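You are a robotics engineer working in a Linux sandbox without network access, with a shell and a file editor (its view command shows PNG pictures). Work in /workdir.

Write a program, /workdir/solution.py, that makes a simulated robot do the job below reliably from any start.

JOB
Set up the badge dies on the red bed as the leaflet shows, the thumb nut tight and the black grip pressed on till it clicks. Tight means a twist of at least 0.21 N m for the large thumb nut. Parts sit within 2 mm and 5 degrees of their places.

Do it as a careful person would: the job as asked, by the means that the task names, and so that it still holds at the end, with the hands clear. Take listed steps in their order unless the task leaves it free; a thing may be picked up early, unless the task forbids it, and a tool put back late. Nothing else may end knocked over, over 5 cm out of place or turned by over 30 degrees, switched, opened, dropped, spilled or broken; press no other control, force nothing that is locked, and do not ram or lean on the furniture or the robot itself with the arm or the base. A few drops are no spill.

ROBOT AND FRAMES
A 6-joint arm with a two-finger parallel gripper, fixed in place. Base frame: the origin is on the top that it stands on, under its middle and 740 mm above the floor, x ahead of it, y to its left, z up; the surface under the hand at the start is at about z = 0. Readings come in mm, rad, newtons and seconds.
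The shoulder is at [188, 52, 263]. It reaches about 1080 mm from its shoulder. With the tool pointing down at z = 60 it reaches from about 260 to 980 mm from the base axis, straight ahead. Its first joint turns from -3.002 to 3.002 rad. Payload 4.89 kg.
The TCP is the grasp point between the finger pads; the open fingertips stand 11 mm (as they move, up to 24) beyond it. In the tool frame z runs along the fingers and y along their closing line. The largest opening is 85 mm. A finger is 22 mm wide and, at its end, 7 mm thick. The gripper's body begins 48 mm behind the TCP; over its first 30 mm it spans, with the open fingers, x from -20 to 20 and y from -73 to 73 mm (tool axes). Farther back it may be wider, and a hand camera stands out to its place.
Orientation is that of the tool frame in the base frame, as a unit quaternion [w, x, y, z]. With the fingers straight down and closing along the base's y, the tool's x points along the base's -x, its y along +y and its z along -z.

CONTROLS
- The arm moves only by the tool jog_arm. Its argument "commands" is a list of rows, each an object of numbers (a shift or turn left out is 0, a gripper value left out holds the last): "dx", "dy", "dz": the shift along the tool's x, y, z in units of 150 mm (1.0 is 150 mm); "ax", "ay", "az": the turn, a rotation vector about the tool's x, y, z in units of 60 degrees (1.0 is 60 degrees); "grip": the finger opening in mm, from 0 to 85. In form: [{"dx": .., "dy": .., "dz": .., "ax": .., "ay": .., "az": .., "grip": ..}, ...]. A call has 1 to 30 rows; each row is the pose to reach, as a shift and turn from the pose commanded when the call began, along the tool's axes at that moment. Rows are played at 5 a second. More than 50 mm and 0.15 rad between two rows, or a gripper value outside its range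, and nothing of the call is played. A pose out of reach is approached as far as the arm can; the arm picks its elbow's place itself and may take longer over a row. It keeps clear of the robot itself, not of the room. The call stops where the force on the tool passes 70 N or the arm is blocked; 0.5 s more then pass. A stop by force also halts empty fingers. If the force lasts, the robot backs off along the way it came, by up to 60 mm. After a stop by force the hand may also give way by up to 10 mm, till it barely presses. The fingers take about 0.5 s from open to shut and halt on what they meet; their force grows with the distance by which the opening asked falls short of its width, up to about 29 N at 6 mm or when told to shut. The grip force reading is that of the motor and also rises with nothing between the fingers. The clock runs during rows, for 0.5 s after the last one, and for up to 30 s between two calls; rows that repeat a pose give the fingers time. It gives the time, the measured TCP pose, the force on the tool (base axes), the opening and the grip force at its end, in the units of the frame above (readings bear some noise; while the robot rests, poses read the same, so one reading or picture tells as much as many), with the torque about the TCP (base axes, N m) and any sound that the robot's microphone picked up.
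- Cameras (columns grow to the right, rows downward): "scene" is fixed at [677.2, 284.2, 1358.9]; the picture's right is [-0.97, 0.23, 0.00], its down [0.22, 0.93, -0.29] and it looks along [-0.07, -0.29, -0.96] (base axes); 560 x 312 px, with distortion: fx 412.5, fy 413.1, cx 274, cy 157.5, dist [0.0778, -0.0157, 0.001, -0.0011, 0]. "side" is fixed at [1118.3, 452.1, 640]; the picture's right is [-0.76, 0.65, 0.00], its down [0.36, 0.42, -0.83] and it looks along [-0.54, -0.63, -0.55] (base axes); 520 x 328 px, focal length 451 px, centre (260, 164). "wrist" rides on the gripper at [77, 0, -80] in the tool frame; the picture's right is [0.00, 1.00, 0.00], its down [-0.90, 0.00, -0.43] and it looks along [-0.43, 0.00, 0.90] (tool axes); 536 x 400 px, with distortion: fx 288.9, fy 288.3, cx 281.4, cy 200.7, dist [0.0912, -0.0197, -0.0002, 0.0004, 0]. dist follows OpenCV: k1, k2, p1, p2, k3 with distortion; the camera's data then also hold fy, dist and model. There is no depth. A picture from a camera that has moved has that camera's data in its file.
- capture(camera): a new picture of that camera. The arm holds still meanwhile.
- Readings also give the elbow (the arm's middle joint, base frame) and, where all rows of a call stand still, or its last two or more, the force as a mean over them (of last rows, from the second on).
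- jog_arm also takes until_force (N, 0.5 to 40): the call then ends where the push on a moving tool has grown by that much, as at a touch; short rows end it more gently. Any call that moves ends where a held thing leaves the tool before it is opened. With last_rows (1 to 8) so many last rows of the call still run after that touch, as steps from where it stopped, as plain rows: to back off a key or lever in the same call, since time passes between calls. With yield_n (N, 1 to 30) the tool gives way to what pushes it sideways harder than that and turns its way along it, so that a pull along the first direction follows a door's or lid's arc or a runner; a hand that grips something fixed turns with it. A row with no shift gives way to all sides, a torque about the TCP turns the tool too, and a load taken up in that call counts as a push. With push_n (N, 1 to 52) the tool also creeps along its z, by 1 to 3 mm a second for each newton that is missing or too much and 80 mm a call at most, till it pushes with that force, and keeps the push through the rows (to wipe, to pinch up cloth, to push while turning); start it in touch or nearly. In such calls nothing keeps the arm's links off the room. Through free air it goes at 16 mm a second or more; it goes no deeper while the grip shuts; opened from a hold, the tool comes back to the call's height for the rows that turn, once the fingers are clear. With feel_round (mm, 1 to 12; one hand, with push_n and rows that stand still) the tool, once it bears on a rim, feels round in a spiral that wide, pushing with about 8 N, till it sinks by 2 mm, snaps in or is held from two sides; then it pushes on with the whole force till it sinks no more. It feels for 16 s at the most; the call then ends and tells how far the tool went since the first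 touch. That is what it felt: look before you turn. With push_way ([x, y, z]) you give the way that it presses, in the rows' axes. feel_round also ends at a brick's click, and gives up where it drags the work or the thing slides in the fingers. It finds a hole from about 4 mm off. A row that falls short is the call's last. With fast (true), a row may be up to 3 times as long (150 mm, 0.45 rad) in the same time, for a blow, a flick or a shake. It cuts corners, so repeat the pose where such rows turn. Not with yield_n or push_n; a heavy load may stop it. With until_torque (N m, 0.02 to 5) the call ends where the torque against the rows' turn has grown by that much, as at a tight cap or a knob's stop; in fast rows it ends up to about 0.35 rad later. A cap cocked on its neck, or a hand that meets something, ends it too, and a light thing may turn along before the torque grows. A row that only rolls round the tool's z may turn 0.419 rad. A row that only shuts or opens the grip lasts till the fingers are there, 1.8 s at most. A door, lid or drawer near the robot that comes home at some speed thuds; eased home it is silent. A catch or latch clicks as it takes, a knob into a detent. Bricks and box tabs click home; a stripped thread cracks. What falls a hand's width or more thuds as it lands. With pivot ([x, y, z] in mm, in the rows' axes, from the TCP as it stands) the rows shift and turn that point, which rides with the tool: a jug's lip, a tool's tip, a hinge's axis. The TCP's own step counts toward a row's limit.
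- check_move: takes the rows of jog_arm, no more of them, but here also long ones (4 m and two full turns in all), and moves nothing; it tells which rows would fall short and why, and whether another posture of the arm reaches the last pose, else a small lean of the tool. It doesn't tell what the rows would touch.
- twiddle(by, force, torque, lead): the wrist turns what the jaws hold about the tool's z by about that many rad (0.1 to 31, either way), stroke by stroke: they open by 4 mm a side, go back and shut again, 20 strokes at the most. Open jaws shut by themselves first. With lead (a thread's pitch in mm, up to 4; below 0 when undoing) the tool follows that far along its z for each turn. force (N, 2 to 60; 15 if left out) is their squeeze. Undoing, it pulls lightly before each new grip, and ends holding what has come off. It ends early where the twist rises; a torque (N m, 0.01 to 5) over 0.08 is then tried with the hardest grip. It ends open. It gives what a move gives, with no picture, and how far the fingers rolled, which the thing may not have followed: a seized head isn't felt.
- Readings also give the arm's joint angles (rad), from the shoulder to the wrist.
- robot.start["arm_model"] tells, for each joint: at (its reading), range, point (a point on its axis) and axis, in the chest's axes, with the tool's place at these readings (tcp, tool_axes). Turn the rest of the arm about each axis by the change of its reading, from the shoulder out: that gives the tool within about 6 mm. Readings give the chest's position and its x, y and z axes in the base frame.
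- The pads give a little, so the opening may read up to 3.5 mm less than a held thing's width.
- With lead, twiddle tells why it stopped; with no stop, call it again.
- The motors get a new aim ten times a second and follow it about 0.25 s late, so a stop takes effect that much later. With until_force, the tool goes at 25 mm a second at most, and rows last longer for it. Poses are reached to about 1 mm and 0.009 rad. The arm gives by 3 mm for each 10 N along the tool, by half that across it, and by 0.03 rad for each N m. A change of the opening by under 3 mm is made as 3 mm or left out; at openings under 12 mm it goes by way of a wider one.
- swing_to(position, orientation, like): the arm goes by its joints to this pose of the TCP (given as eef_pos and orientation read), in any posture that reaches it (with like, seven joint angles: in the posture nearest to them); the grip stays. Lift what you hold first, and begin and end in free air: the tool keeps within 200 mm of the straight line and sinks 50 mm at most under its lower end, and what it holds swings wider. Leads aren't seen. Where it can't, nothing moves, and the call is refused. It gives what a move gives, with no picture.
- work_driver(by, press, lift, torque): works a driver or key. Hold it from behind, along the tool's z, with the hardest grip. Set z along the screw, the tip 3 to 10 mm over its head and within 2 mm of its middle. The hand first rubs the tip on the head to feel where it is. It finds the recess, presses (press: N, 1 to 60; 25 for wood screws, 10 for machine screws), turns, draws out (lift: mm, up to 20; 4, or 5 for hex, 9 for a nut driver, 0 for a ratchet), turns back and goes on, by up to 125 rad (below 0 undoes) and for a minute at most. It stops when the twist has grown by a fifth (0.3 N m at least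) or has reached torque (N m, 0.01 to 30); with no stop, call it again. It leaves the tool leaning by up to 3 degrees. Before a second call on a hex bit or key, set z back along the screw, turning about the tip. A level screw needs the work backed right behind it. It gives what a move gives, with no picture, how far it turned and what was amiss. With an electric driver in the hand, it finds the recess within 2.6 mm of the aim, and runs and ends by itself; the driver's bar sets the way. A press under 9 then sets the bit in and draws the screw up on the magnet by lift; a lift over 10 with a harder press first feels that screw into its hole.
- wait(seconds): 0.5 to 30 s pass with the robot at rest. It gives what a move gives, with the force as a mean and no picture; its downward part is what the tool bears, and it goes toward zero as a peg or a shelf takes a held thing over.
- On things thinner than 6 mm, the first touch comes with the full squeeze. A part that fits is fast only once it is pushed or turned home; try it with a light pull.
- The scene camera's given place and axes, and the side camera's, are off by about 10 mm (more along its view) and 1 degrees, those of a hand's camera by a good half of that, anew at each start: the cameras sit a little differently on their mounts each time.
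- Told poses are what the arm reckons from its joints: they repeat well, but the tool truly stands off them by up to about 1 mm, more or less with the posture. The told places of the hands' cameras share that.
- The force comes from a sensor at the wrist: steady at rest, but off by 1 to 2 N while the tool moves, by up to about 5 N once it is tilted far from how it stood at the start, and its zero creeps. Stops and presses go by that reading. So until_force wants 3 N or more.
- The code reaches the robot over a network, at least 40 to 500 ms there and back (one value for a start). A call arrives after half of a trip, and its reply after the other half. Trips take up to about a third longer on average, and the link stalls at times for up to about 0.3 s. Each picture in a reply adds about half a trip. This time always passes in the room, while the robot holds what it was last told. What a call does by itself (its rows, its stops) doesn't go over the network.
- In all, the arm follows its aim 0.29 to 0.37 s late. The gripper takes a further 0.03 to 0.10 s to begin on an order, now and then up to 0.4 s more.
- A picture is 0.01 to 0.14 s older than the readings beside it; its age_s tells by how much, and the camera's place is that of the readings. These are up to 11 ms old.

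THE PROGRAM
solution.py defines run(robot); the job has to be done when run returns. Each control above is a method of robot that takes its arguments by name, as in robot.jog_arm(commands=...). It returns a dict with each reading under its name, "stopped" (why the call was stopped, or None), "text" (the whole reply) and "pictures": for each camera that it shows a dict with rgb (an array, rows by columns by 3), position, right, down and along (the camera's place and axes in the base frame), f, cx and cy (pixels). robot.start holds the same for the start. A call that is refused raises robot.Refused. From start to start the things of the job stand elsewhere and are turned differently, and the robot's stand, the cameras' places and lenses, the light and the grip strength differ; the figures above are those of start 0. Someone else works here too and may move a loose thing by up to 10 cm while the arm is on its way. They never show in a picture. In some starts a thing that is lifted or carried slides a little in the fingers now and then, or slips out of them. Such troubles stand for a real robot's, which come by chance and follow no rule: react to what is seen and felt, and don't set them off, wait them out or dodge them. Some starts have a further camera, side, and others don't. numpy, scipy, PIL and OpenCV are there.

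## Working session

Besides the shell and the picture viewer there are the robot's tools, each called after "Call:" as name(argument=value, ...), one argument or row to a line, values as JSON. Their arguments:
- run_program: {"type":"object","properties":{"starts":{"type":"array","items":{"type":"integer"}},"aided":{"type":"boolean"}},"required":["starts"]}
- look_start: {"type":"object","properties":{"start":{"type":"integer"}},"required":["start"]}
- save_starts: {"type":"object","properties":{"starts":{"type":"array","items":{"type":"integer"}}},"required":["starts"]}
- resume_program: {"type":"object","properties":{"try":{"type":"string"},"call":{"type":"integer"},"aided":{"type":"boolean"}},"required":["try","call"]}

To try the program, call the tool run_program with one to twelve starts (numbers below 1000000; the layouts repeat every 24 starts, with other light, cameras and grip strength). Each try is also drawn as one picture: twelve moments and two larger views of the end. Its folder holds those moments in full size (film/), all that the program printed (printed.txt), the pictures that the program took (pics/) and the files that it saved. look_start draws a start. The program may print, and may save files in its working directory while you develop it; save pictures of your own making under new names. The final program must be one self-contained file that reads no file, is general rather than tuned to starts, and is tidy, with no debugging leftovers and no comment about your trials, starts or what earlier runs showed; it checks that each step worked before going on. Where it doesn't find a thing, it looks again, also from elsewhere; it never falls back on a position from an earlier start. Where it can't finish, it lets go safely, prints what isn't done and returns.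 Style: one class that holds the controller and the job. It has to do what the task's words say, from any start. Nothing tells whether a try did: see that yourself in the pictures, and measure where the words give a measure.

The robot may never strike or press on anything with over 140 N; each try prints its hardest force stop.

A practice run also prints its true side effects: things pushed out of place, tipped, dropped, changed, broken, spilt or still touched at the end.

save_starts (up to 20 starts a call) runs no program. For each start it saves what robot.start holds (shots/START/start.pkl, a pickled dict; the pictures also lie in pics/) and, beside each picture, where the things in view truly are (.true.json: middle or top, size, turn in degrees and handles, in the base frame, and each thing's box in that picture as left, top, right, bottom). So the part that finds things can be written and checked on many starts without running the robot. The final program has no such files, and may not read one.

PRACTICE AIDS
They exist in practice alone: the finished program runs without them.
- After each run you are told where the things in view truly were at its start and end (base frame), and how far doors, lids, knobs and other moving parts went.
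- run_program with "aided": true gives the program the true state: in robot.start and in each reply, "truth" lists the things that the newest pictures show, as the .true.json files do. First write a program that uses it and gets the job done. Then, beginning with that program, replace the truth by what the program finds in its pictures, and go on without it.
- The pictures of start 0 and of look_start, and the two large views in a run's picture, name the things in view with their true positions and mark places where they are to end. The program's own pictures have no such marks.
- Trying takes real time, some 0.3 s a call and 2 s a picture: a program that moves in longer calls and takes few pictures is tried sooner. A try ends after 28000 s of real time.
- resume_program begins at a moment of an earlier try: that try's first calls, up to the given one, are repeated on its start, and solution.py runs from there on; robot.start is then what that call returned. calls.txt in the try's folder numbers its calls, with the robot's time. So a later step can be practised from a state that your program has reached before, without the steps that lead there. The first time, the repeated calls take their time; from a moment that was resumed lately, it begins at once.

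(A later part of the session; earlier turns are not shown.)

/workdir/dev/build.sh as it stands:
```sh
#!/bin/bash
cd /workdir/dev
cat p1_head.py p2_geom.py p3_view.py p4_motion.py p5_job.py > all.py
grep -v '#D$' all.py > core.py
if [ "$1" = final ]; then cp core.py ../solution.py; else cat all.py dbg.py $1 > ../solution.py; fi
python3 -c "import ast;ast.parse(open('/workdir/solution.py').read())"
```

```bash
cd /workdir/runs; for d in 057_*; do echo $d; grep -h "stud\|CAUGHT\|twiddle\|DONE\|FAIL\|inspect thumb" $d/log.txt | cut -c1-120; done
```

```text
057_start2200
   stud [ 553.  -184.6   72.4] 7.1 [3.8, -0.5, 0.5]
   CAUGHT True [-1.8  0.6  0. ] [ 552.3 -184.3   72.8]
   twiddle None 44.4 [ 554.  -184.3   68.7]
   twiddle the twist at the wrist rose to the torque asked for 44.4 [ 554.2 -184.6   65.4]
   inspect thumb nut 0.94 [-0.24  0.14  0.12] 1.1 T[554, -184, 47] y-6 t0
DONE
057_start2201
   stud [ 524.3 -243.4   72.4] 6.4 [-0.5, 3.5, 2.0]
   CAUGHT True [ 0.7 -1.8  0. ] [ 524.3 -243.7   72.5]
   twiddle None 44.4 [ 523.9 -243.3   68.4]
   twiddle the twist at the wrist rose to the torque asked for 44.4 [ 523.8 -243.1   65.4]
   inspect thumb nut 0.97 [0.05 0.32 0.05] 0.4 T[524, -243, 47] y-157 t0
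DONE
057_start2202
   stud [ 592.2 -164.    72.3] 6.3 [0.7, -0.2, 0.6]
   CAUGHT True [1.8 0.7 0. ] [ 592.1 -163.8   72.3]
   twiddle None 44.9 [ 590.9 -165.6   67.6]
   twiddle the twist at the wrist rose to the torque asked for 44.4 [ 590.4 -164.1   64.9]
   inspect thumb nut 0.91 [-0.1   0.17  0.47] 1.0 T[591, -164, 47] y165 t0
DONE
057_start2204
   stud [ 576.1 -222.4   73.8] 7.9 [0.2, -0.1, 0.1]
   CAUGHT False [ 1.9 -0.   0. ] [ 575.8 -222.    79.1]
   stud [ 577.6 -221.9   72.9] 6.9 [-0.1, -0.8, 1.2]
   CAUGHT False [ 1.9 -0.   0. ] [ 577.4 -222.4   79.1]
   stud [ 574.  -222.6   72.5] 6.9 [0.1, 0.0, 0.7]
   CAUGHT True [ 1.9 -0.   0. ] [ 574.  -222.6   72.5]
   twiddle None 44.4 [ 573.9 -222.4   68.4]
   twiddle the twist at the wrist rose to the torque asked for 44.4 [ 574.1 -222.6   64.3]
   inspect thumb nut 0.91 [0.02 0.3  0.83] 1.4 T[574, -223, 47] y98 t0
DONE
057_start2205
   stud [ 535.5 -177.8   73.9] 8.1 [-0.4, -3.1, 0.7]
   CAUGHT True [1.3 1.3 0. ] [ 535.5 -177.7   73.9]
   twiddle None 44.3 [ 533.9 -178.    69.6]
   twiddle the twist at the wrist rose to the torque asked for 44.3 [ 534.7 -178.2   66.9]
   inspect thumb nut 0.81 [-0.37  0.22  0.37] 0.8 T[535, -178, 46] y-24 t0
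DONE
057_start2206
   stud [ 554.3 -243.3   71.7] 6.4 [-2.3, 2.5, 1.1]
   CAUGHT True [ 0.3 -1.9  0. ] [ 554.3 -243.3   71.7]
   twiddle None 44.8 [ 554.6 -243.2   67.1]
   twiddle the twist at the wrist rose to the torque asked for 44.4 [ 554.5 -243.3   64.8]
   inspect thumb nut 0.89 [-0.24  0.33  0.04] 0.2 T[554, -243, 47] y115 t0
DONE
057_start2207
   stud [ 569.9 -180.1   72.4] 6.6 [0.8, 0.4, 1.4]
   CAUGHT True [ 1.9 -0.3  0. ] [ 569.9 -180.3   72.4]
   twiddle None 44.5 [ 568.3 -180.1   67.6]
   twiddle the twist at the wrist rose to the torque asked for 44.5 [ 568.1 -180.2   64.7]
   inspect thumb nut 0.93 [-0.26  0.08  0.26] 0.8 T[568, -180, 47] y133 t0
DONE
057_start2208
   stud [ 581.8 -159.1   72.3] 6.6 [-2.0, -2.7, 1.0]
   CAUGHT True [1.4 1.3 0. ] [ 582.  -158.7   72.3]
   twiddle None 44.5 [ 580.6 -159.1   68. ]
   twiddle the twist at the wrist rose to the torque asked for 44.5 [ 581.1 -159.1   65.1]
   inspect thumb nut 0.82 [0.08 0.31 0.51] 1.4 T[581, -159, 47] y-70 t0
DONE
057_start2210
   stud [ 559.4 -193.    72.8] 7.1 [0.0, 0.1, -0.2]
   CAUGHT False [-1.4  1.3  0. ] [ 560.2 -192.2   79.5]
   stud [ 562.1 -194.1   72.8] 6.6 [0.6, -2.6, -3.2]
   CAUGHT True [-1.4  1.3  0. ] [ 562.1 -193.8   73.2]
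   twiddle None 44.5 [ 562.2 -194.2   69. ]
   twiddle the twist at the wrist rose to the torque asked for 44.5 [ 561.7 -194.    66.8]
   inspect thumb nut 0.96 [-0.3   0.42  0.18] 0.7 T[562, -195, 47] y-83 t0
DONE
057_start2211
   stud [ 547.4 -259.1   72.2] 6.6 [-0.2, -0.2, -0.2]
   CAUGHT True [1.9 0.2 0. ] [ 547.5 -259.1   72.2]
   twiddle None 44.5 [ 545.8 -257.9   68.4]
   twiddle the twist at the wrist rose to the torque asked for 44.5 [ 546.  -259.1   65.7]
   inspect thumb nut 0.91 [-0.01  0.37 -0.06] 0.8 T[546, -259, 47] y97 t0
DONE
057_start2213
   stud [ 570.2 -126.5   72.2] 6.6 [1.3, 1.8, 1.4]
   CAUGHT True [-1.1 -1.6  0. ] [ 570.  -126.8   72.2]
   twiddle None 44.4 [ 570.  -126.6   68.4]
   twiddle the twist at the wrist rose to the torque asked for 44.4 [ 570.7 -126.3   65.7]
   inspect thumb nut 0.86 [ 0.43 -0.28  0.28] 1.6 T[570, -126, 47] y-98 t0
DONE
057_start2238
   stud [ 187.5 -566.2   73. ] 7.0 [-2.4, -1.4, 0.3]
   CAUGHT True [1.2 1.5 0. ] [ 187.8 -565.9   73. ]
   twiddle None 44.5 [ 187.  -566.9   69.1]
   twiddle the twist at the wrist rose to the torque asked for 44.5 [ 187.2 -567.6   66.4]
   inspect thumb nut 0.92 [ 0.02 -0.29  0.46] 1.4 T[187, -568, 47] y-23 t0
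DONE
```

```bash
cd /workdir/dev; ./build.sh final; python3 lint.py; cp ../solution.py good_058.py; awk 'length>100' ../solution.py | wc -l; grep -n "log(\|truth\|#D\|open(\|pickle" ../solution.py; wc -l ../solution.py; diff good_042.py ../solution.py | grep '^>' 
```

```text
unused ['__init__']
kw unused set()
0
329:    logs = np.log(cv2.GaussianBlur(rgb, (0, 0), 0.6) + 8)
1812 ../solution.py
> REGRASP, AWKWARD, UNSAFE = 6.0, 20.0, 70.0  # costs of a grasp
> # The shifts from the stud's measured place at which the nut is tried, till it catches.
> STUD_SEARCH = [(0, 0, 0), (1.5, 0, 0), (-1.5, 0, 0), (0, 1.5, 0), (0, -1.5, 0)]
> 
>         self.stud_search = itertools.cycle(np.array(STUD_SEARCH))
>     def rise_to_look(self):
>         """Opens the hand and takes it up, and outward if the elbow would lean too far back."""
>         top = shifted(self.pose, UP * max(0, SURVEY_HEIGHT - self.pose.place[2]))
>         excess = max(0, self.posture(top).lean + 20 - BACK_LEAN_LIMIT)
>         with suppress(InterruptedError):
>             self.move(between(self.pose, top, 0.5), grip=WIDE_OPEN)
>             self.move(shifted(top, excess * unit(level(top.place - self.shoulder))))
> 
>         self.rise_to_look()
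>     def can_face(self, yaw):
>         """Whether the last joint's range lets the hand stand at a yaw over the bed."""
>         over_bed = self.facing(level(self.bed_middle().place, ASSEMBLY_TOP), yaw)
>         return abs(self.posture(over_bed).roll) < ROLL_LIMIT
> 
>                 cost = REGRASP * (tilt != 0) + 10 * abs(tilt) + 0.4 * abs(wrapped(yaw - liked))
>                 if part is PLATE and not self.can_face(yaw + heading(self.bed) - heading(pose)):
>                     cost += 2 * REGRASP
>             if min(map(FIRST, options)) < REGRASP:
>         for _ in range(50):
>     def stands_at(self, part, spot):
>         """Poses for a part on a spot, each with the cost of taking it straight down from there."""
>         if part is not PLATE:
>             again, _, _ = self.plan_grasp(part, frame(spot), self.work_yaw, [0])
>             return [(again, frame(spot, turned(yaw))) for yaw in self.all_yaws(self.work_yaw)]
>         stands, obstacles = [], self.obstacles(part)
>         for turn, skew in itertools.product((0, np.pi), (0, 0.45, -0.45)):
>             stand = frame(spot, self.bed.axes @ turned(turn + skew))
>             again, _, _ = self.plan_grasp(part, stand, self.work_yaw, [0])
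>             clear = min(distance_across(other, body_of(part, stand)).min() for other in obstacles)
>             stands.append((again + 4 * abs(skew) + max(0, 20 - clear), stand))
>         return stands
> 
>         for tried, spot in enumerate(self.free_spots(part)):
>             for again, stand in self.stands_at(part, spot):
>                 pose = self.pose_for(spot, heading(stand))
>                 cost = (again + REGRASP * (again > REGRASP) + 0.3 * abs(pose.yaw - self.pose.yaw)
>                         + self.pose_cost(pose, self.gap + 14, obstacles))
>                 options.append((cost, pose, stand))
>             if min(map(FIRST, options)) < (2 if tried < 12 else REGRASP):
>         """Carries the held part low over the table to beside its station, where there is room."""
>         beside = [tool_pose(to_world(self.bed, [end[0], across, end[2]]), home.yaw, home.tilt)
>                   for across in (side, -side)]
>         self.travel(max(beside, key=lambda pose: min(self.room(pose, self.gap), 5)),
>         target = self.target(part)
>         home = self.pose_for(target.place, heading(target))
>         if not self.can_face(home.yaw):
>             return False
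>         if part is NUT:
>             return self.start_thread(shifted(over, next(self.stud_search)))
> 
>     def start_thread(self, over):
>         """Sets the nut on the stud; tells whether a light pull shows that the thread has caught."""
>         self.settle(over)
>         self.move(shifted(over, -UP * 16), step=2, until_force=6)
>         on_the_tip = abs(self.above_seat(NUT) - (NUT.entry - NUT.seat)) < 4
>         return on_the_tip and self.move(over, step=1.5, until_force=6)
```

Call:
run_program(
  starts=[4008,4009,4010,4011,4012,4013,4014,4015,4016,4017,4018,4019],
)

```text
start 4008: the program ran to its end; ended at 552 s after 232 calls; force stops 0; side effects: none; picture: runs/058_start4008/film.png
truly, at the start (base frame, mm): die plate middle [503.0, -287.0, 12.0], turned 19.0 degrees; nylon collar middle [701.0, -259.0, 6.0], turned 95.0 degrees; flat die middle [337.0, -214.0, 13.0], turned 134.0 degrees; blue die ring middle [745.0, -93.0, 8.0], turned -92.0 degrees; cupped die middle [832.0, -364.0, 13.0], turned -19.0 degrees; green die ring middle [571.0, -66.0, 8.0], turned 117.0 degrees; large thumb nut middle [836.0, -31.0, 8.0], turned -16.0 degrees; plate grip middle [431.0, -69.0, 13.0], turned 178.0 degrees; leaflet middle [547.0, -479.0, 133.0], turned -177.0 degrees
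truly, at the end (base frame, mm): die plate middle [568.0, -159.0, 28.0], turned 179.0 degrees; nylon collar middle [581.0, -159.0, 34.0], turned 95.0 degrees; flat die middle [646.0, -161.0, 41.0], turned 114.0 degrees; blue die ring middle [645.0, -161.0, 42.0], turned -92.0 degrees; cupped die middle [518.0, -158.0, 41.0], turned -19.0 degrees; green die ring middle [518.0, -158.0, 42.0], turned 72.0 degrees; large thumb nut middle [581.0, -159.0, 47.0], turned -72.0 degrees; plate grip middle [454.0, -102.0, 11.0], turned 117.0 degrees; leaflet middle [547.0, -479.0, 133.0], turned -177.0 degrees
Stopped: the black grip fell where the fingers cannot take it. Not done: black grip.

start 4009: the program ran to its end; ended at 853 s after 329 calls; force stops 0; side effects: none; picture: runs/058_start4009/film.png
truly, at the start (base frame, mm): die plate middle [519.0, -381.0, 12.0], turned -15.0 degrees; nylon collar middle [806.0, -172.0, 6.0], turned 33.0 degrees; flat die middle [246.0, -287.0, 13.0], turned 112.0 degrees; blue die ring middle [714.0, -388.0, 8.0], turned 83.0 degrees; cupped die middle [914.0, -231.0, 13.0], turned 115.0 degrees; green die ring middle [324.0, -288.0, 8.0], turned -6.0 degrees; large thumb nut middle [803.0, -92.0, 8.0], turned 171.0 degrees; plate grip middle [250.0, -352.0, 13.0], turned 37.0 degrees; leaflet middle [427.0, -567.0, 133.0], turned 176.0 degrees; bead tube middle [-26.0, -471.0, 37.0], turned 160.0 degrees; paint bottle middle [-59.0, -589.0, 47.0], turned -157.0 degrees
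truly, at the end (base frame, mm): die plate middle [538.0, -261.0, 28.0], turned 177.0 degrees; nylon collar middle [552.0, -262.0, 34.0], turned 33.0 degrees; flat die middle [616.0, -266.0, 41.0], turned 100.0 degrees; blue die ring middle [615.0, -266.0, 42.0], turned 83.0 degrees; cupped die middle [488.0, -259.0, 41.0], turned 114.0 degrees; green die ring middle [488.0, -258.0, 42.0], turned -6.0 degrees; large thumb nut middle [552.0, -263.0, 47.0], turned 72.0 degrees; plate grip middle [444.0, -256.0, 41.0], turned 37.0 degrees; leaflet middle [427.0, -567.0, 133.0], turned 176.0 degrees

start 4010: the program ran to its end; ended at 481 s after 202 calls; force stops 0; side effects: none; picture: runs/058_start4010/film.png
truly, at the start (base frame, mm): die plate middle [456.0, -323.0, 12.0], turned 164.0 degrees; nylon collar middle [880.0, -224.0, 6.0], turned -169.0 degrees; flat die middle [234.0, -240.0, 13.0], turned 118.0 degrees; blue die ring middle [706.0, -286.0, 8.0], turned -104.0 degrees; cupped die middle [704.0, -160.0, 13.0], turned 30.0 degrees; green die ring middle [268.0, -338.0, 8.0], turned 75.0 degrees; large thumb nut middle [773.0, -364.0, 8.0], turned -72.0 degrees; plate grip middle [342.0, -126.0, 13.0], turned 164.0 degrees; leaflet middle [470.0, -511.0, 133.0], turned -180.0 degrees; bead tube middle [-17.0, -398.0, 37.0], turned 159.0 degrees; paint bottle middle [-51.0, -516.0, 47.0], turned -157.0 degrees
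truly, at the end (base frame, mm): die plate middle [548.0, -193.0, 28.0], turned 176.0 degrees; nylon collar middle [562.0, -194.0, 34.0], turned -169.0 degrees; flat die middle [626.0, -198.0, 41.0], turned 149.0 degrees; blue die ring middle [625.0, -198.0, 42.0], turned -105.0 degrees; cupped die middle [498.0, -190.0, 41.0], turned 14.0 degrees; green die ring middle [498.0, -190.0, 42.0], turned 74.0 degrees; large thumb nut middle [562.0, -195.0, 47.0], turned -171.0 degrees; plate grip middle [454.0, -187.0, 41.0], turned 165.0 degrees; leaflet middle [470.0, -511.0, 133.0], turned -180.0 degrees

start 4011: the program ran to its end; ended at 485 s after 201 calls; force stops 0; side effects: none; picture: runs/058_start4011/film.png
truly, at the start (base frame, mm): die plate middle [396.0, -382.0, 12.0], turned -9.0 degrees; nylon collar middle [826.0, -368.0, 6.0], turned -46.0 degrees; flat die middle [493.0, -135.0, 13.0], turned 20.0 degrees; blue die ring middle [607.0, -367.0, 8.0], turned 32.0 degrees; cupped die middle [762.0, -174.0, 13.0], turned -47.0 degrees; green die ring middle [358.0, -171.0, 8.0], turned 59.0 degrees; large thumb nut middle [773.0, -295.0, 8.0], turned 137.0 degrees; plate grip middle [322.0, -310.0, 13.0], turned 124.0 degrees; leaflet middle [558.0, -566.0, 133.0], turned 179.0 degrees
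truly, at the end (base frame, mm): die plate middle [532.0, -258.0, 28.0], turned 175.0 degrees; nylon collar middle [546.0, -259.0, 34.0], turned -46.0 degrees; flat die middle [609.0, -265.0, 41.0], turned 21.0 degrees; blue die ring middle [609.0, -265.0, 42.0], turned 32.0 degrees; cupped die middle [482.0, -254.0, 41.0], turned -48.0 degrees; green die ring middle [481.0, -254.0, 42.0], turned 60.0 degrees; large thumb nut middle [546.0, -259.0, 46.0], turned 75.0 degrees; plate grip middle [438.0, -250.0, 41.0], turned 124.0 degrees; leaflet middle [558.0, -566.0, 133.0], turned 179.0 degrees

start 4012: the program ran to its end; ended at 534 s after 213 calls; force stops 0; side effects: none; picture: runs/058_start4012/film.png
truly, at the start (base frame, mm): die plate middle [483.0, -293.0, 12.0], turned 156.0 degrees; nylon collar middle [754.0, -100.0, 6.0], turned 83.0 degrees; flat die middle [307.0, -296.0, 13.0], turned 78.0 degrees; blue die ring middle [959.0, -245.0, 8.0], turned -154.0 degrees; cupped die middle [790.0, -193.0, 13.0], turned 84.0 degrees; green die ring middle [488.0, -28.0, 8.0], turned 43.0 degrees; large thumb nut middle [893.0, -120.0, 8.0], turned 27.0 degrees; plate grip middle [200.0, -270.0, 13.0], turned -58.0 degrees; leaflet middle [565.0, -483.0, 133.0], turned -175.0 degrees; paint bottle middle [-25.0, -544.0, 47.0], turned -153.0 degrees; bead tube middle [0.0, -423.0, 37.0], turned 164.0 degrees
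truly, at the end (base frame, mm): die plate middle [546.0, -174.0, 28.0], turned -179.0 degrees; nylon collar middle [561.0, -174.0, 34.0], turned 83.0 degrees; flat die middle [624.0, -173.0, 41.0], turned 79.0 degrees; blue die ring middle [624.0, -173.0, 42.0], turned -154.0 degrees; cupped die middle [496.0, -175.0, 41.0], turned 84.0 degrees; green die ring middle [495.0, -175.0, 42.0], turned 43.0 degrees; large thumb nut middle [561.0, -174.0, 47.0], turned -34.0 degrees; plate grip middle [452.0, -176.0, 41.0], turned -28.0 degrees; leaflet middle [565.0, -483.0, 133.0], turned -175.0 degrees

start 4013: the program ran to its end; ended at 496 s after 195 calls; force stops 0; side effects: none; picture: runs/058_start4013/film.png
truly, at the start (base frame, mm): die plate middle [624.0, -15.0, 12.0], turned -12.0 degrees; nylon collar middle [353.0, -137.0, 6.0], turned 106.0 degrees; flat die middle [882.0, -68.0, 13.0], turned -19.0 degrees; blue die ring middle [546.0, -274.0, 8.0], turned 133.0 degrees; cupped die middle [467.0, 26.0, 13.0], turned -11.0 degrees; green die ring middle [767.0, -266.0, 8.0], turned 0.0 degrees; large thumb nut middle [388.0, -300.0, 8.0], turned -42.0 degrees; plate grip middle [809.0, 15.0, 13.0], turned -161.0 degrees
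truly, at the end (base frame, mm): die plate middle [584.0, -126.0, 28.0], turned 2.0 degrees; nylon collar middle [570.0, -126.0, 33.0], turned 106.0 degrees; flat die middle [506.0, -129.0, 41.0], turned -19.0 degrees; blue die ring middle [507.0, -129.0, 42.0], turned 134.0 degrees; cupped die middle [635.0, -124.0, 41.0], turned -11.0 degrees; green die ring middle [635.0, -124.0, 42.0], turned 0.0 degrees; large thumb nut middle [570.0, -126.0, 46.0], turned -120.0 degrees; plate grip middle [678.0, -123.0, 41.0], turned -162.0 degrees; leaflet middle [684.0, 198.0, 133.0], turned 5.0 degrees

start 4014: the program ran to its end; ended at 615 s after 224 calls; force stops 0; side effects: none; picture: runs/058_start4014/film.png
truly, at the start (base frame, mm): die plate middle [286.0, -721.0, 12.0], turned -99.0 degrees; nylon collar middle [18.0, -381.0, 6.0], turned -154.0 degrees; flat die middle [189.0, -829.0, 13.0], turned -88.0 degrees; blue die ring middle [366.0, -281.0, 8.0], turned 156.0 degrees; cupped die middle [273.0, -391.0, 13.0], turned -14.0 degrees; green die ring middle [106.0, -514.0, 8.0], turned 108.0 degrees; large thumb nut middle [269.0, -287.0, 8.0], turned 33.0 degrees; plate grip middle [49.0, -756.0, 13.0], turned -136.0 degrees; leaflet middle [511.0, -536.0, 133.0], turned -94.0 degrees
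truly, at the end (base frame, mm): die plate middle [187.0, -582.0, 28.0], turned -94.0 degrees; nylon collar middle [187.0, -568.0, 33.0], turned -154.0 degrees; flat die middle [192.0, -504.0, 41.0], turned -88.0 degrees; blue die ring middle [192.0, -504.0, 42.0], turned 156.0 degrees; cupped die middle [183.0, -632.0, 41.0], turned -13.0 degrees; green die ring middle [183.0, -632.0, 42.0], turned 78.0 degrees; large thumb nut middle [187.0, -568.0, 46.0], turned -34.0 degrees; plate grip middle [181.0, -676.0, 41.0], turned -136.0 degrees; leaflet middle [511.0, -536.0, 133.0], turned -94.0 degrees

start 4015: the program ran to its end; ended at 846 s after 345 calls; force stops 0; side effects: none; picture: runs/058_start4015/film.png
truly, at the start (base frame, mm): die plate middle [492.0, -336.0, 12.0], turned 167.0 degrees; nylon collar middle [670.0, -105.0, 6.0], turned 111.0 degrees; flat die middle [285.0, -392.0, 13.0], turned 131.0 degrees; blue die ring middle [780.0, -280.0, 8.0], turned -90.0 degrees; cupped die middle [846.0, -474.0, 13.0], turned -153.0 degrees; green die ring middle [246.0, -159.0, 8.0], turned -145.0 degrees; large thumb nut middle [659.0, -349.0, 8.0], turned 106.0 degrees; plate grip middle [484.0, -70.0, 13.0], turned 46.0 degrees
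truly, at the end (base frame, mm): die plate middle [515.0, -213.0, 28.0], turned -179.0 degrees; nylon collar middle [529.0, -213.0, 33.0], turned 32.0 degrees; flat die middle [593.0, -212.0, 41.0], turned 131.0 degrees; blue die ring middle [593.0, -212.0, 42.0], turned -74.0 degrees; cupped die middle [465.0, -215.0, 41.0], turned -137.0 degrees; green die ring middle [465.0, -215.0, 42.0], turned -132.0 degrees; large thumb nut middle [530.0, -214.0, 46.0], turned 7.0 degrees; plate grip middle [421.0, -216.0, 41.0], turned 46.0 degrees; leaflet middle [576.0, -545.0, 133.0], turned -178.0 degrees

start 4016: the program ran to its end; ended at 483 s after 224 calls; force stops 0; side effects: none; picture: runs/058_start4016/film.png
truly, at the start (base frame, mm): die plate middle [439.0, -81.0, 12.0], turned -160.0 degrees; nylon collar middle [642.0, -246.0, 6.0], turned 64.0 degrees; flat die middle [296.0, -195.0, 13.0], turned 136.0 degrees; blue die ring middle [779.0, -20.0, 8.0], turned 89.0 degrees; cupped die middle [688.0, -178.0, 13.0], turned 124.0 degrees; green die ring middle [380.0, -275.0, 8.0], turned -114.0 degrees; large thumb nut middle [560.0, -253.0, 8.0], turned -6.0 degrees; plate grip middle [476.0, -291.0, 13.0], turned 115.0 degrees; leaflet middle [600.0, -484.0, 133.0], turned -173.0 degrees
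truly, at the end (base frame, mm): die plate middle [508.0, -182.0, 28.0], turned -173.0 degrees; nylon collar middle [521.0, -180.0, 34.0], turned 80.0 degrees; flat die middle [586.0, -172.0, 41.0], turned 106.0 degrees; blue die ring middle [586.0, -172.0, 42.0], turned 89.0 degrees; cupped die middle [459.0, -188.0, 41.0], turned 124.0 degrees; green die ring middle [459.0, -188.0, 42.0], turned -114.0 degrees; large thumb nut middle [522.0, -180.0, 47.0], turned -170.0 degrees; plate grip middle [414.0, -193.0, 41.0], turned 115.0 degrees; leaflet middle [600.0, -484.0, 133.0], turned -173.0 degrees

start 4017: the program ran to its end; ended at 491 s after 216 calls; force stops 0; side effects: none; picture: runs/058_start4017/film.png
truly, at the start (base frame, mm): die plate middle [646.0, -269.0, 12.0], turned -151.0 degrees; nylon collar middle [894.0, -173.0, 6.0], turned -68.0 degrees; flat die middle [322.0, -188.0, 13.0], turned 172.0 degrees; blue die ring middle [764.0, -141.0, 8.0], turned -97.0 degrees; cupped die middle [898.0, -289.0, 13.0], turned -24.0 degrees; green die ring middle [446.0, -296.0, 8.0], turned -61.0 degrees; large thumb nut middle [1018.0, -42.0, 8.0], turned 10.0 degrees; plate grip middle [344.0, -31.0, 13.0], turned 145.0 degrees
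truly, at the end (base frame, mm): die plate middle [575.0, -152.0, 28.0], turned -174.0 degrees; nylon collar middle [589.0, -151.0, 34.0], turned -69.0 degrees; flat die middle [652.0, -144.0, 41.0], turned 173.0 degrees; blue die ring middle [652.0, -144.0, 42.0], turned -97.0 degrees; cupped die middle [526.0, -157.0, 41.0], turned -24.0 degrees; green die ring middle [526.0, -157.0, 42.0], turned -61.0 degrees; large thumb nut middle [589.0, -150.0, 47.0], turned -86.0 degrees; plate grip middle [482.0, -161.0, 41.0], turned 145.0 degrees; leaflet middle [642.0, -452.0, 133.0], turned -174.0 degrees

start 4018: the program ran to its end; ended at 551 s after 245 calls; force stops 0; side effects: none; picture: runs/058_start4018/film.png
truly, at the start (base frame, mm): die plate middle [639.0, -138.0, 12.0], turned 157.0 degrees; nylon collar middle [688.0, -347.0, 6.0], turned -163.0 degrees; flat die middle [187.0, -428.0, 13.0], turned 120.0 degrees; blue die ring middle [903.0, -224.0, 8.0], turned -3.0 degrees; cupped die middle [935.0, -385.0, 13.0], turned -136.0 degrees; green die ring middle [414.0, -353.0, 8.0], turned 104.0 degrees; large thumb nut middle [799.0, -311.0, 8.0], turned -164.0 degrees; plate grip middle [331.0, -374.0, 13.0], turned 130.0 degrees; leaflet middle [627.0, -561.0, 133.0], turned 179.0 degrees
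truly, at the end (base frame, mm): die plate middle [546.0, -283.0, 28.0], turned 176.0 degrees; nylon collar middle [560.0, -285.0, 33.0], turned -164.0 degrees; flat die middle [624.0, -289.0, 41.0], turned 120.0 degrees; blue die ring middle [624.0, -289.0, 42.0], turned -3.0 degrees; cupped die middle [497.0, -280.0, 41.0], turned -105.0 degrees; green die ring middle [496.0, -280.0, 42.0], turned 93.0 degrees; large thumb nut middle [560.0, -284.0, 46.0], turned 107.0 degrees; plate grip middle [452.0, -277.0, 41.0], turned 129.0 degrees; leaflet middle [627.0, -561.0, 133.0], turned 179.0 degrees

start 4019: the program ran to its end; ended at 540 s after 206 calls; force stops 0; side effects: none; picture: runs/058_start4019/film.png
truly, at the start (base frame, mm): die plate middle [360.0, -115.0, 12.0], turned 38.0 degrees; nylon collar middle [581.0, -107.0, 6.0], turned 130.0 degrees; flat die middle [252.0, -267.0, 13.0], turned 21.0 degrees; blue die ring middle [738.0, -318.0, 8.0], turned -96.0 degrees; cupped die middle [762.0, -156.0, 13.0], turned -169.0 degrees; green die ring middle [640.0, -350.0, 8.0], turned -143.0 degrees; large thumb nut middle [930.0, -255.0, 8.0], turned 145.0 degrees; plate grip middle [302.0, -331.0, 13.0], turned 32.0 degrees; leaflet middle [539.0, -514.0, 133.0], turned 178.0 degrees
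truly, at the end (base frame, mm): die plate middle [553.0, -208.0, 28.0], turned 179.0 degrees; nylon collar middle [566.0, -209.0, 34.0], turned 130.0 degrees; flat die middle [631.0, -210.0, 41.0], turned 30.0 degrees; blue die ring middle [631.0, -210.0, 42.0], turned -96.0 degrees; cupped die middle [503.0, -207.0, 41.0], turned -169.0 degrees; green die ring middle [504.0, -208.0, 42.0], turned -142.0 degrees; large thumb nut middle [567.0, -209.0, 47.0], turned 55.0 degrees; plate grip middle [459.0, -206.0, 41.0], turned 32.0 degrees; leaflet middle [539.0, -514.0, 133.0], turned 178.0 degrees
```

Call:
run_program(
  starts=[4020,4021,4022,4023,4024,4025,4026,4027,4028,4029,4030,4031],
)

```text
start 4020: the program ran to its end; ended at 509 s after 229 calls; force stops 0; side effects: none; picture: runs/059_start4020/film.png
truly, at the start (base frame, mm): die plate middle [792.0, -206.0, 12.0], turned 4.0 degrees; nylon collar middle [537.0, -8.0, 6.0], turned 124.0 degrees; flat die middle [305.0, -248.0, 13.0], turned -122.0 degrees; blue die ring middle [733.0, -12.0, 8.0], turned 166.0 degrees; cupped die middle [925.0, -4.0, 13.0], turned -53.0 degrees; green die ring middle [393.0, -90.0, 8.0], turned 130.0 degrees; large thumb nut middle [476.0, 9.0, 8.0], turned -23.0 degrees; plate grip middle [311.0, -56.0, 13.0], turned -47.0 degrees; leaflet middle [559.0, -409.0, 133.0], turned -172.0 degrees
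truly, at the end (base frame, mm): die plate middle [535.0, -134.0, 28.0], turned -178.0 degrees; nylon collar middle [549.0, -133.0, 33.0], turned 124.0 degrees; flat die middle [612.0, -130.0, 41.0], turned -122.0 degrees; blue die ring middle [612.0, -131.0, 42.0], turned 166.0 degrees; cupped die middle [484.0, -136.0, 41.0], turned -53.0 degrees; green die ring middle [484.0, -136.0, 42.0], turned 161.0 degrees; large thumb nut middle [548.0, -133.0, 46.0], turned -78.0 degrees; plate grip middle [441.0, -138.0, 41.0], turned -47.0 degrees; leaflet middle [559.0, -409.0, 133.0], turned -172.0 degrees

start 4021: the program ran to its end; ended at 533 s after 237 calls; force stops 0; side effects: none; picture: runs/059_start4021/film.png
truly, at the start (base frame, mm): die plate middle [497.0, -245.0, 12.0], turned -20.0 degrees; nylon collar middle [621.0, -35.0, 6.0], turned -19.0 degrees; flat die middle [302.0, -180.0, 13.0], turned -126.0 degrees; blue die ring middle [699.0, -240.0, 8.0], turned 2.0 degrees; cupped die middle [842.0, -102.0, 13.0], turned -173.0 degrees; green die ring middle [412.0, 13.0, 8.0], turned 26.0 degrees; large thumb nut middle [766.0, -7.0, 8.0], turned 172.0 degrees; plate grip middle [268.0, -24.0, 13.0], turned 56.0 degrees
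truly, at the end (base frame, mm): die plate middle [580.0, -130.0, 28.0], turned -173.0 degrees; nylon collar middle [593.0, -129.0, 34.0], turned -19.0 degrees; flat die middle [658.0, -120.0, 41.0], turned -128.0 degrees; blue die ring middle [658.0, -120.0, 42.0], turned 2.0 degrees; cupped die middle [531.0, -136.0, 41.0], turned -173.0 degrees; green die ring middle [530.0, -135.0, 42.0], turned 24.0 degrees; large thumb nut middle [594.0, -128.0, 47.0], turned 75.0 degrees; plate grip middle [487.0, -141.0, 41.0], turned 57.0 degrees; leaflet middle [658.0, -446.0, 133.0], turned -175.0 degrees

start 4022: the program ran to its end; ended at 504 s after 230 calls; force stops 0; side effects: none; picture: runs/059_start4022/film.png
truly, at the start (base frame, mm): die plate middle [544.0, -115.0, 12.0], turned 160.0 degrees; nylon collar middle [909.0, -373.0, 6.0], turned 176.0 degrees; flat die middle [192.0, -410.0, 13.0], turned -112.0 degrees; blue die ring middle [745.0, -327.0, 8.0], turned 149.0 degrees; cupped die middle [839.0, -358.0, 13.0], turned -26.0 degrees; green die ring middle [302.0, -337.0, 8.0], turned -16.0 degrees; large thumb nut middle [678.0, -232.0, 8.0], turned 15.0 degrees; plate grip middle [232.0, -228.0, 13.0], turned -50.0 degrees; leaflet middle [539.0, -572.0, 133.0], turned 164.0 degrees
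truly, at the end (base frame, mm): die plate middle [514.0, -273.0, 28.0], turned 175.0 degrees; nylon collar middle [528.0, -275.0, 34.0], turned 176.0 degrees; flat die middle [592.0, -281.0, 41.0], turned -112.0 degrees; blue die ring middle [591.0, -282.0, 42.0], turned 149.0 degrees; cupped die middle [464.0, -269.0, 41.0], turned -26.0 degrees; green die ring middle [464.0, -270.0, 42.0], turned -17.0 degrees; large thumb nut middle [527.0, -275.0, 47.0], turned -88.0 degrees; plate grip middle [420.0, -265.0, 41.0], turned -36.0 degrees; leaflet middle [539.0, -572.0, 133.0], turned 164.0 degrees

start 4023: the program ran to its end; ended at 532 s after 217 calls; force stops 0; side effects: none; picture: runs/059_start4023/film.png
truly, at the start (base frame, mm): die plate middle [527.0, -318.0, 12.0], turned 3.0 degrees; nylon collar middle [759.0, -215.0, 6.0], turned 133.0 degrees; flat die middle [366.0, -232.0, 13.0], turned 152.0 degrees; blue die ring middle [754.0, 52.0, 8.0], turned 117.0 degrees; cupped die middle [871.0, -165.0, 13.0], turned -70.0 degrees; green die ring middle [513.0, -15.0, 8.0], turned -154.0 degrees; large thumb nut middle [836.0, -294.0, 8.0], turned 0.0 degrees; plate grip middle [563.0, -77.0, 13.0], turned 79.0 degrees
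truly, at the end (base frame, mm): die plate middle [564.0, -189.0, 28.0], turned -176.0 degrees; nylon collar middle [578.0, -188.0, 34.0], turned 133.0 degrees; flat die middle [642.0, -184.0, 41.0], turned 152.0 degrees; blue die ring middle [641.0, -185.0, 42.0], turned 116.0 degrees; cupped die middle [514.0, -193.0, 41.0], turned -70.0 degrees; green die ring middle [514.0, -193.0, 42.0], turned -154.0 degrees; large thumb nut middle [578.0, -188.0, 47.0], turned -54.0 degrees; plate grip middle [470.0, -196.0, 41.0], turned 79.0 degrees; leaflet middle [537.0, -502.0, 133.0], turned -169.0 degrees

start 4024: the program ran to its end; ended at 478 s after 198 calls; force stops 0; side effects: none; picture: runs/059_start4024/film.png
truly, at the start (base frame, mm): die plate middle [540.0, -295.0, 12.0], turned -21.0 degrees; nylon collar middle [687.0, -265.0, 6.0], turned 27.0 degrees; flat die middle [216.0, -405.0, 13.0], turned 42.0 degrees; blue die ring middle [771.0, -234.0, 8.0], turned 113.0 degrees; cupped die middle [762.0, -75.0, 13.0], turned -42.0 degrees; green die ring middle [491.0, -52.0, 8.0], turned 176.0 degrees; large thumb nut middle [819.0, -144.0, 8.0], turned 39.0 degrees; plate grip middle [340.0, -209.0, 13.0], turned 167.0 degrees; leaflet middle [583.0, -495.0, 133.0], turned -171.0 degrees
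truly, at the end (base frame, mm): die plate middle [540.0, -185.0, 28.0], turned -175.0 degrees; nylon collar middle [553.0, -184.0, 33.0], turned 27.0 degrees; flat die middle [617.0, -178.0, 41.0], turned 42.0 degrees; blue die ring middle [618.0, -178.0, 42.0], turned 112.0 degrees; cupped die middle [490.0, -189.0, 41.0], turned -42.0 degrees; green die ring middle [490.0, -189.0, 42.0], turned 176.0 degrees; large thumb nut middle [553.0, -184.0, 46.0], turned -60.0 degrees; plate grip middle [446.0, -193.0, 41.0], turned 168.0 degrees; leaflet middle [583.0, -495.0, 133.0], turned -171.0 degrees

start 4025: the program ran to its end; ended at 559 s after 254 calls; force stops 0; side effects: none; picture: runs/059_start4025/film.png
truly, at the start (base frame, mm): die plate middle [584.0, -341.0, 12.0], turned -146.0 degrees; nylon collar middle [769.0, -467.0, 6.0], turned 166.0 degrees; flat die middle [230.0, -269.0, 13.0], turned 23.0 degrees; blue die ring middle [863.0, -224.0, 8.0], turned -83.0 degrees; cupped die middle [900.0, -347.0, 13.0], turned 117.0 degrees; green die ring middle [263.0, -363.0, 8.0], turned 105.0 degrees; large thumb nut middle [683.0, -117.0, 8.0], turned -103.0 degrees; plate grip middle [324.0, -229.0, 13.0], turned 156.0 degrees
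truly, at the end (base frame, mm): die plate middle [509.0, -243.0, 28.0], turned 180.0 degrees; nylon collar middle [523.0, -244.0, 33.0], turned -178.0 degrees; flat die middle [587.0, -244.0, 41.0], turned 5.0 degrees; blue die ring middle [587.0, -244.0, 42.0], turned -83.0 degrees; cupped die middle [459.0, -243.0, 41.0], turned 117.0 degrees; green die ring middle [459.0, -243.0, 42.0], turned 105.0 degrees; large thumb nut middle [523.0, -243.0, 46.0], turned -172.0 degrees; plate grip middle [415.0, -243.0, 41.0], turned 156.0 degrees; leaflet middle [503.0, -544.0, 133.0], turned 179.0 degrees

start 4026: the program crashed; ended at 175 s after 77 calls; force stops 0; side effects: die cup is still touched; picture: runs/059_start4026/film.png
truly, at the start (base frame, mm): die plate middle [405.0, -337.0, 12.0], turned 180.0 degrees; nylon collar middle [940.0, -239.0, 6.0], turned -8.0 degrees; flat die middle [440.0, -55.0, 13.0], turned 166.0 degrees; blue die ring middle [717.0, -273.0, 8.0], turned 124.0 degrees; cupped die middle [593.0, -26.0, 13.0], turned -16.0 degrees; green die ring middle [581.0, -275.0, 8.0], turned -138.0 degrees; large thumb nut middle [832.0, -282.0, 8.0], turned -142.0 degrees; plate grip middle [254.0, -199.0, 13.0], turned 169.0 degrees; leaflet middle [583.0, -482.0, 133.0], turned -172.0 degrees
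truly, at the end (base frame, mm): die plate middle [583.0, -65.0, 23.0], turned 177.0 degrees; nylon collar middle [940.0, -239.0, 6.0], turned -8.0 degrees; flat die middle [440.0, -55.0, 13.0], turned 166.0 degrees; blue die ring middle [717.0, -273.0, 8.0], turned 124.0 degrees; cupped die middle [593.0, -26.0, 13.0], turned -16.0 degrees; green die ring middle [581.0, -275.0, 8.0], turned -138.0 degrees; large thumb nut middle [832.0, -282.0, 8.0], turned -142.0 degrees; plate grip middle [254.0, -199.0, 13.0], turned 169.0 degrees
Traceback (most recent call last):
  File "solution.py", line 1812, in run
    BadgeDieSetter(robot).run()
    ~~~~~~~~~~~~~~~~~~~~~~~~~^^
  File "solution.py", line 1802, in run
    self.fit(part)
    ~~~~~~~~^^^^^^
  File "solution.py", line 1779, in fit
    elif self.pick_up(part) and self.put_in_place(part):
         ~~~~~~~~~~~~^^^^^^
  File "solution.py", line 1449, in pick_up
    found = self.hover_over(part)
  File "solution.py", line 1385, in hover_over
    if cost >= AWKWARD and self.make_room(part, pose):
                           ~~~~~~~~~~~~~~^^^^^^^^^^^^
  File "solution.py", line 1419, in make_room
    self.set_down()
    ~~~~~~~~~~~~~^^
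  File "solution.py", line 1524, in set_down
    for tried, spot in enumerate(self.free_spots(part)):
                       ~~~~~~~~~^^^^^^^^^^^^^^^^^^^^^^^
  File "solution.py", line 1498, in free_spots
    cost = (np.linalg.norm(spots - level(self.target(part).place), axis=1)
                                         ~~~~~~~~~~~^^^^^^
  File "solution.py", line 1618, in target
    place = to_world(self.fitted[PLATE.name], [part.station, 0, 0])
                     ~~~~~~~~~~~^^^^^^^^^^^^
KeyError: 'plate'

start 4027: the program ran to its end; ended at 641 s after 286 calls; force stops 0; side effects: none; picture: runs/059_start4027/film.png
truly, at the start (base frame, mm): die plate middle [649.0, -365.0, 12.0], turned 173.0 degrees; nylon collar middle [821.0, -309.0, 6.0], turned -107.0 degrees; flat die middle [259.0, -398.0, 13.0], turned 4.0 degrees; blue die ring middle [933.0, -390.0, 8.0], turned 5.0 degrees; cupped die middle [834.0, -143.0, 13.0], turned 117.0 degrees; green die ring middle [302.0, -330.0, 8.0], turned -15.0 degrees; large thumb nut middle [692.0, -293.0, 8.0], turned 39.0 degrees; plate grip middle [443.0, -334.0, 13.0], turned 11.0 degrees; leaflet middle [551.0, -506.0, 133.0], turned 176.0 degrees
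truly, at the end (base frame, mm): die plate middle [527.0, -245.0, 28.0], turned 177.0 degrees; nylon collar middle [542.0, -246.0, 34.0], turned -108.0 degrees; flat die middle [605.0, -250.0, 41.0], turned 4.0 degrees; blue die ring middle [604.0, -250.0, 42.0], turned -4.0 degrees; cupped die middle [477.0, -242.0, 41.0], turned 117.0 degrees; green die ring middle [477.0, -243.0, 42.0], turned -15.0 degrees; large thumb nut middle [542.0, -246.0, 47.0], turned -59.0 degrees; plate grip middle [434.0, -240.0, 41.0], turned 10.0 degrees; leaflet middle [551.0, -506.0, 133.0], turned 176.0 degrees

start 4028: the program ran to its end; ended at 513 s after 220 calls; force stops 0; side effects: none; picture: runs/059_start4028/film.png
truly, at the start (base frame, mm): die plate middle [597.0, -50.0, 12.0], turned 43.0 degrees; nylon collar middle [535.0, -336.0, 6.0], turned -173.0 degrees; flat die middle [599.0, -333.0, 13.0], turned 110.0 degrees; blue die ring middle [971.0, -262.0, 8.0], turned -152.0 degrees; cupped die middle [878.0, -347.0, 13.0], turned 35.0 degrees; green die ring middle [445.0, -100.0, 8.0], turned 92.0 degrees; large thumb nut middle [806.0, -165.0, 8.0], turned -160.0 degrees; plate grip middle [294.0, -291.0, 13.0], turned -82.0 degrees; leaflet middle [530.0, -517.0, 133.0], turned 173.0 degrees
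truly, at the end (base frame, mm): die plate middle [559.0, -223.0, 28.0], turned -177.0 degrees; nylon collar middle [574.0, -222.0, 34.0], turned -173.0 degrees; flat die middle [637.0, -219.0, 41.0], turned 110.0 degrees; blue die ring middle [636.0, -219.0, 42.0], turned 178.0 degrees; cupped die middle [509.0, -225.0, 41.0], turned 35.0 degrees; green die ring middle [509.0, -226.0, 42.0], turned 92.0 degrees; large thumb nut middle [574.0, -223.0, 47.0], turned 158.0 degrees; plate grip middle [465.0, -227.0, 41.0], turned -81.0 degrees; leaflet middle [530.0, -517.0, 133.0], turned 173.0 degrees

start 4029: the program ran to its end; ended at 479 s after 224 calls; force stops 0; side effects: none; picture: runs/059_start4029/film.png
truly, at the start (base frame, mm): die plate middle [572.0, -76.0, 12.0], turned 11.0 degrees; nylon collar middle [974.0, -151.0, 6.0], turned -167.0 degrees; flat die middle [363.0, -282.0, 13.0], turned 168.0 degrees; blue die ring middle [589.0, -287.0, 8.0], turned -124.0 degrees; cupped die middle [750.0, -262.0, 13.0], turned 13.0 degrees; green die ring middle [272.0, -265.0, 8.0], turned -158.0 degrees; large thumb nut middle [771.0, -64.0, 8.0], turned 23.0 degrees; plate grip middle [446.0, -305.0, 13.0], turned -28.0 degrees; leaflet middle [563.0, -499.0, 133.0], turned -172.0 degrees
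truly, at the end (base frame, mm): die plate middle [520.0, -179.0, 28.0], turned -176.0 degrees; nylon collar middle [534.0, -177.0, 33.0], turned -164.0 degrees; flat die middle [598.0, -174.0, 41.0], turned 168.0 degrees; blue die ring middle [599.0, -174.0, 42.0], turned -126.0 degrees; cupped die middle [471.0, -183.0, 41.0], turned 13.0 degrees; green die ring middle [470.0, -183.0, 42.0], turned -173.0 degrees; large thumb nut middle [534.0, -178.0, 46.0], turned -73.0 degrees; plate grip middle [427.0, -185.0, 41.0], turned -28.0 degrees; leaflet middle [563.0, -499.0, 133.0], turned -172.0 degrees

start 4030: the program ran to its end; ended at 482 s after 195 calls; force stops 0; side effects: none; picture: runs/059_start4030/film.png
truly, at the start (base frame, mm): die plate middle [600.0, -43.0, 12.0], turned 8.0 degrees; nylon collar middle [795.0, -281.0, 6.0], turned -57.0 degrees; flat die middle [300.0, -275.0, 13.0], turned 140.0 degrees; blue die ring middle [610.0, -145.0, 8.0], turned -114.0 degrees; cupped die middle [560.0, -346.0, 13.0], turned 128.0 degrees; green die ring middle [375.0, -365.0, 8.0], turned -60.0 degrees; large thumb nut middle [798.0, -210.0, 8.0], turned 155.0 degrees; plate grip middle [379.0, -77.0, 13.0], turned 106.0 degrees
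truly, at the end (base frame, mm): die plate middle [539.0, -243.0, 28.0], turned -180.0 degrees; nylon collar middle [554.0, -244.0, 34.0], turned -48.0 degrees; flat die middle [617.0, -243.0, 41.0], turned 137.0 degrees; blue die ring middle [616.0, -244.0, 42.0], turned -114.0 degrees; cupped die middle [489.0, -243.0, 41.0], turned 128.0 degrees; green die ring middle [488.0, -243.0, 42.0], turned -68.0 degrees; large thumb nut middle [554.0, -243.0, 47.0], turned 56.0 degrees; plate grip middle [445.0, -243.0, 41.0], turned 106.0 degrees; leaflet middle [629.0, -549.0, 133.0], turned -177.0 degrees

start 4031: the program ran to its end; ended at 565 s after 217 calls; force stops 0; side effects: none; picture: runs/059_start4031/film.png
truly, at the start (base frame, mm): die plate middle [672.0, -249.0, 12.0], turned -145.0 degrees; nylon collar middle [807.0, -188.0, 6.0], turned 3.0 degrees; flat die middle [173.0, -290.0, 13.0], turned -148.0 degrees; blue die ring middle [707.0, 41.0, 8.0], turned -72.0 degrees; cupped die middle [941.0, -107.0, 13.0], turned 99.0 degrees; green die ring middle [454.0, -310.0, 8.0], turned 85.0 degrees; large thumb nut middle [864.0, -299.0, 8.0], turned 171.0 degrees; plate grip middle [333.0, -290.0, 13.0], turned -58.0 degrees
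truly, at the end (base frame, mm): die plate middle [554.0, -182.0, 28.0], turned -173.0 degrees; nylon collar middle [568.0, -180.0, 33.0], turned 3.0 degrees; flat die middle [631.0, -172.0, 41.0], turned 120.0 degrees; blue die ring middle [631.0, -172.0, 42.0], turned -72.0 degrees; cupped die middle [505.0, -188.0, 41.0], turned 100.0 degrees; green die ring middle [505.0, -188.0, 42.0], turned 85.0 degrees; large thumb nut middle [568.0, -180.0, 46.0], turned 73.0 degrees; plate grip middle [461.0, -193.0, 41.0], turned -49.0 degrees; leaflet middle [598.0, -493.0, 133.0], turned -175.0 degrees
```

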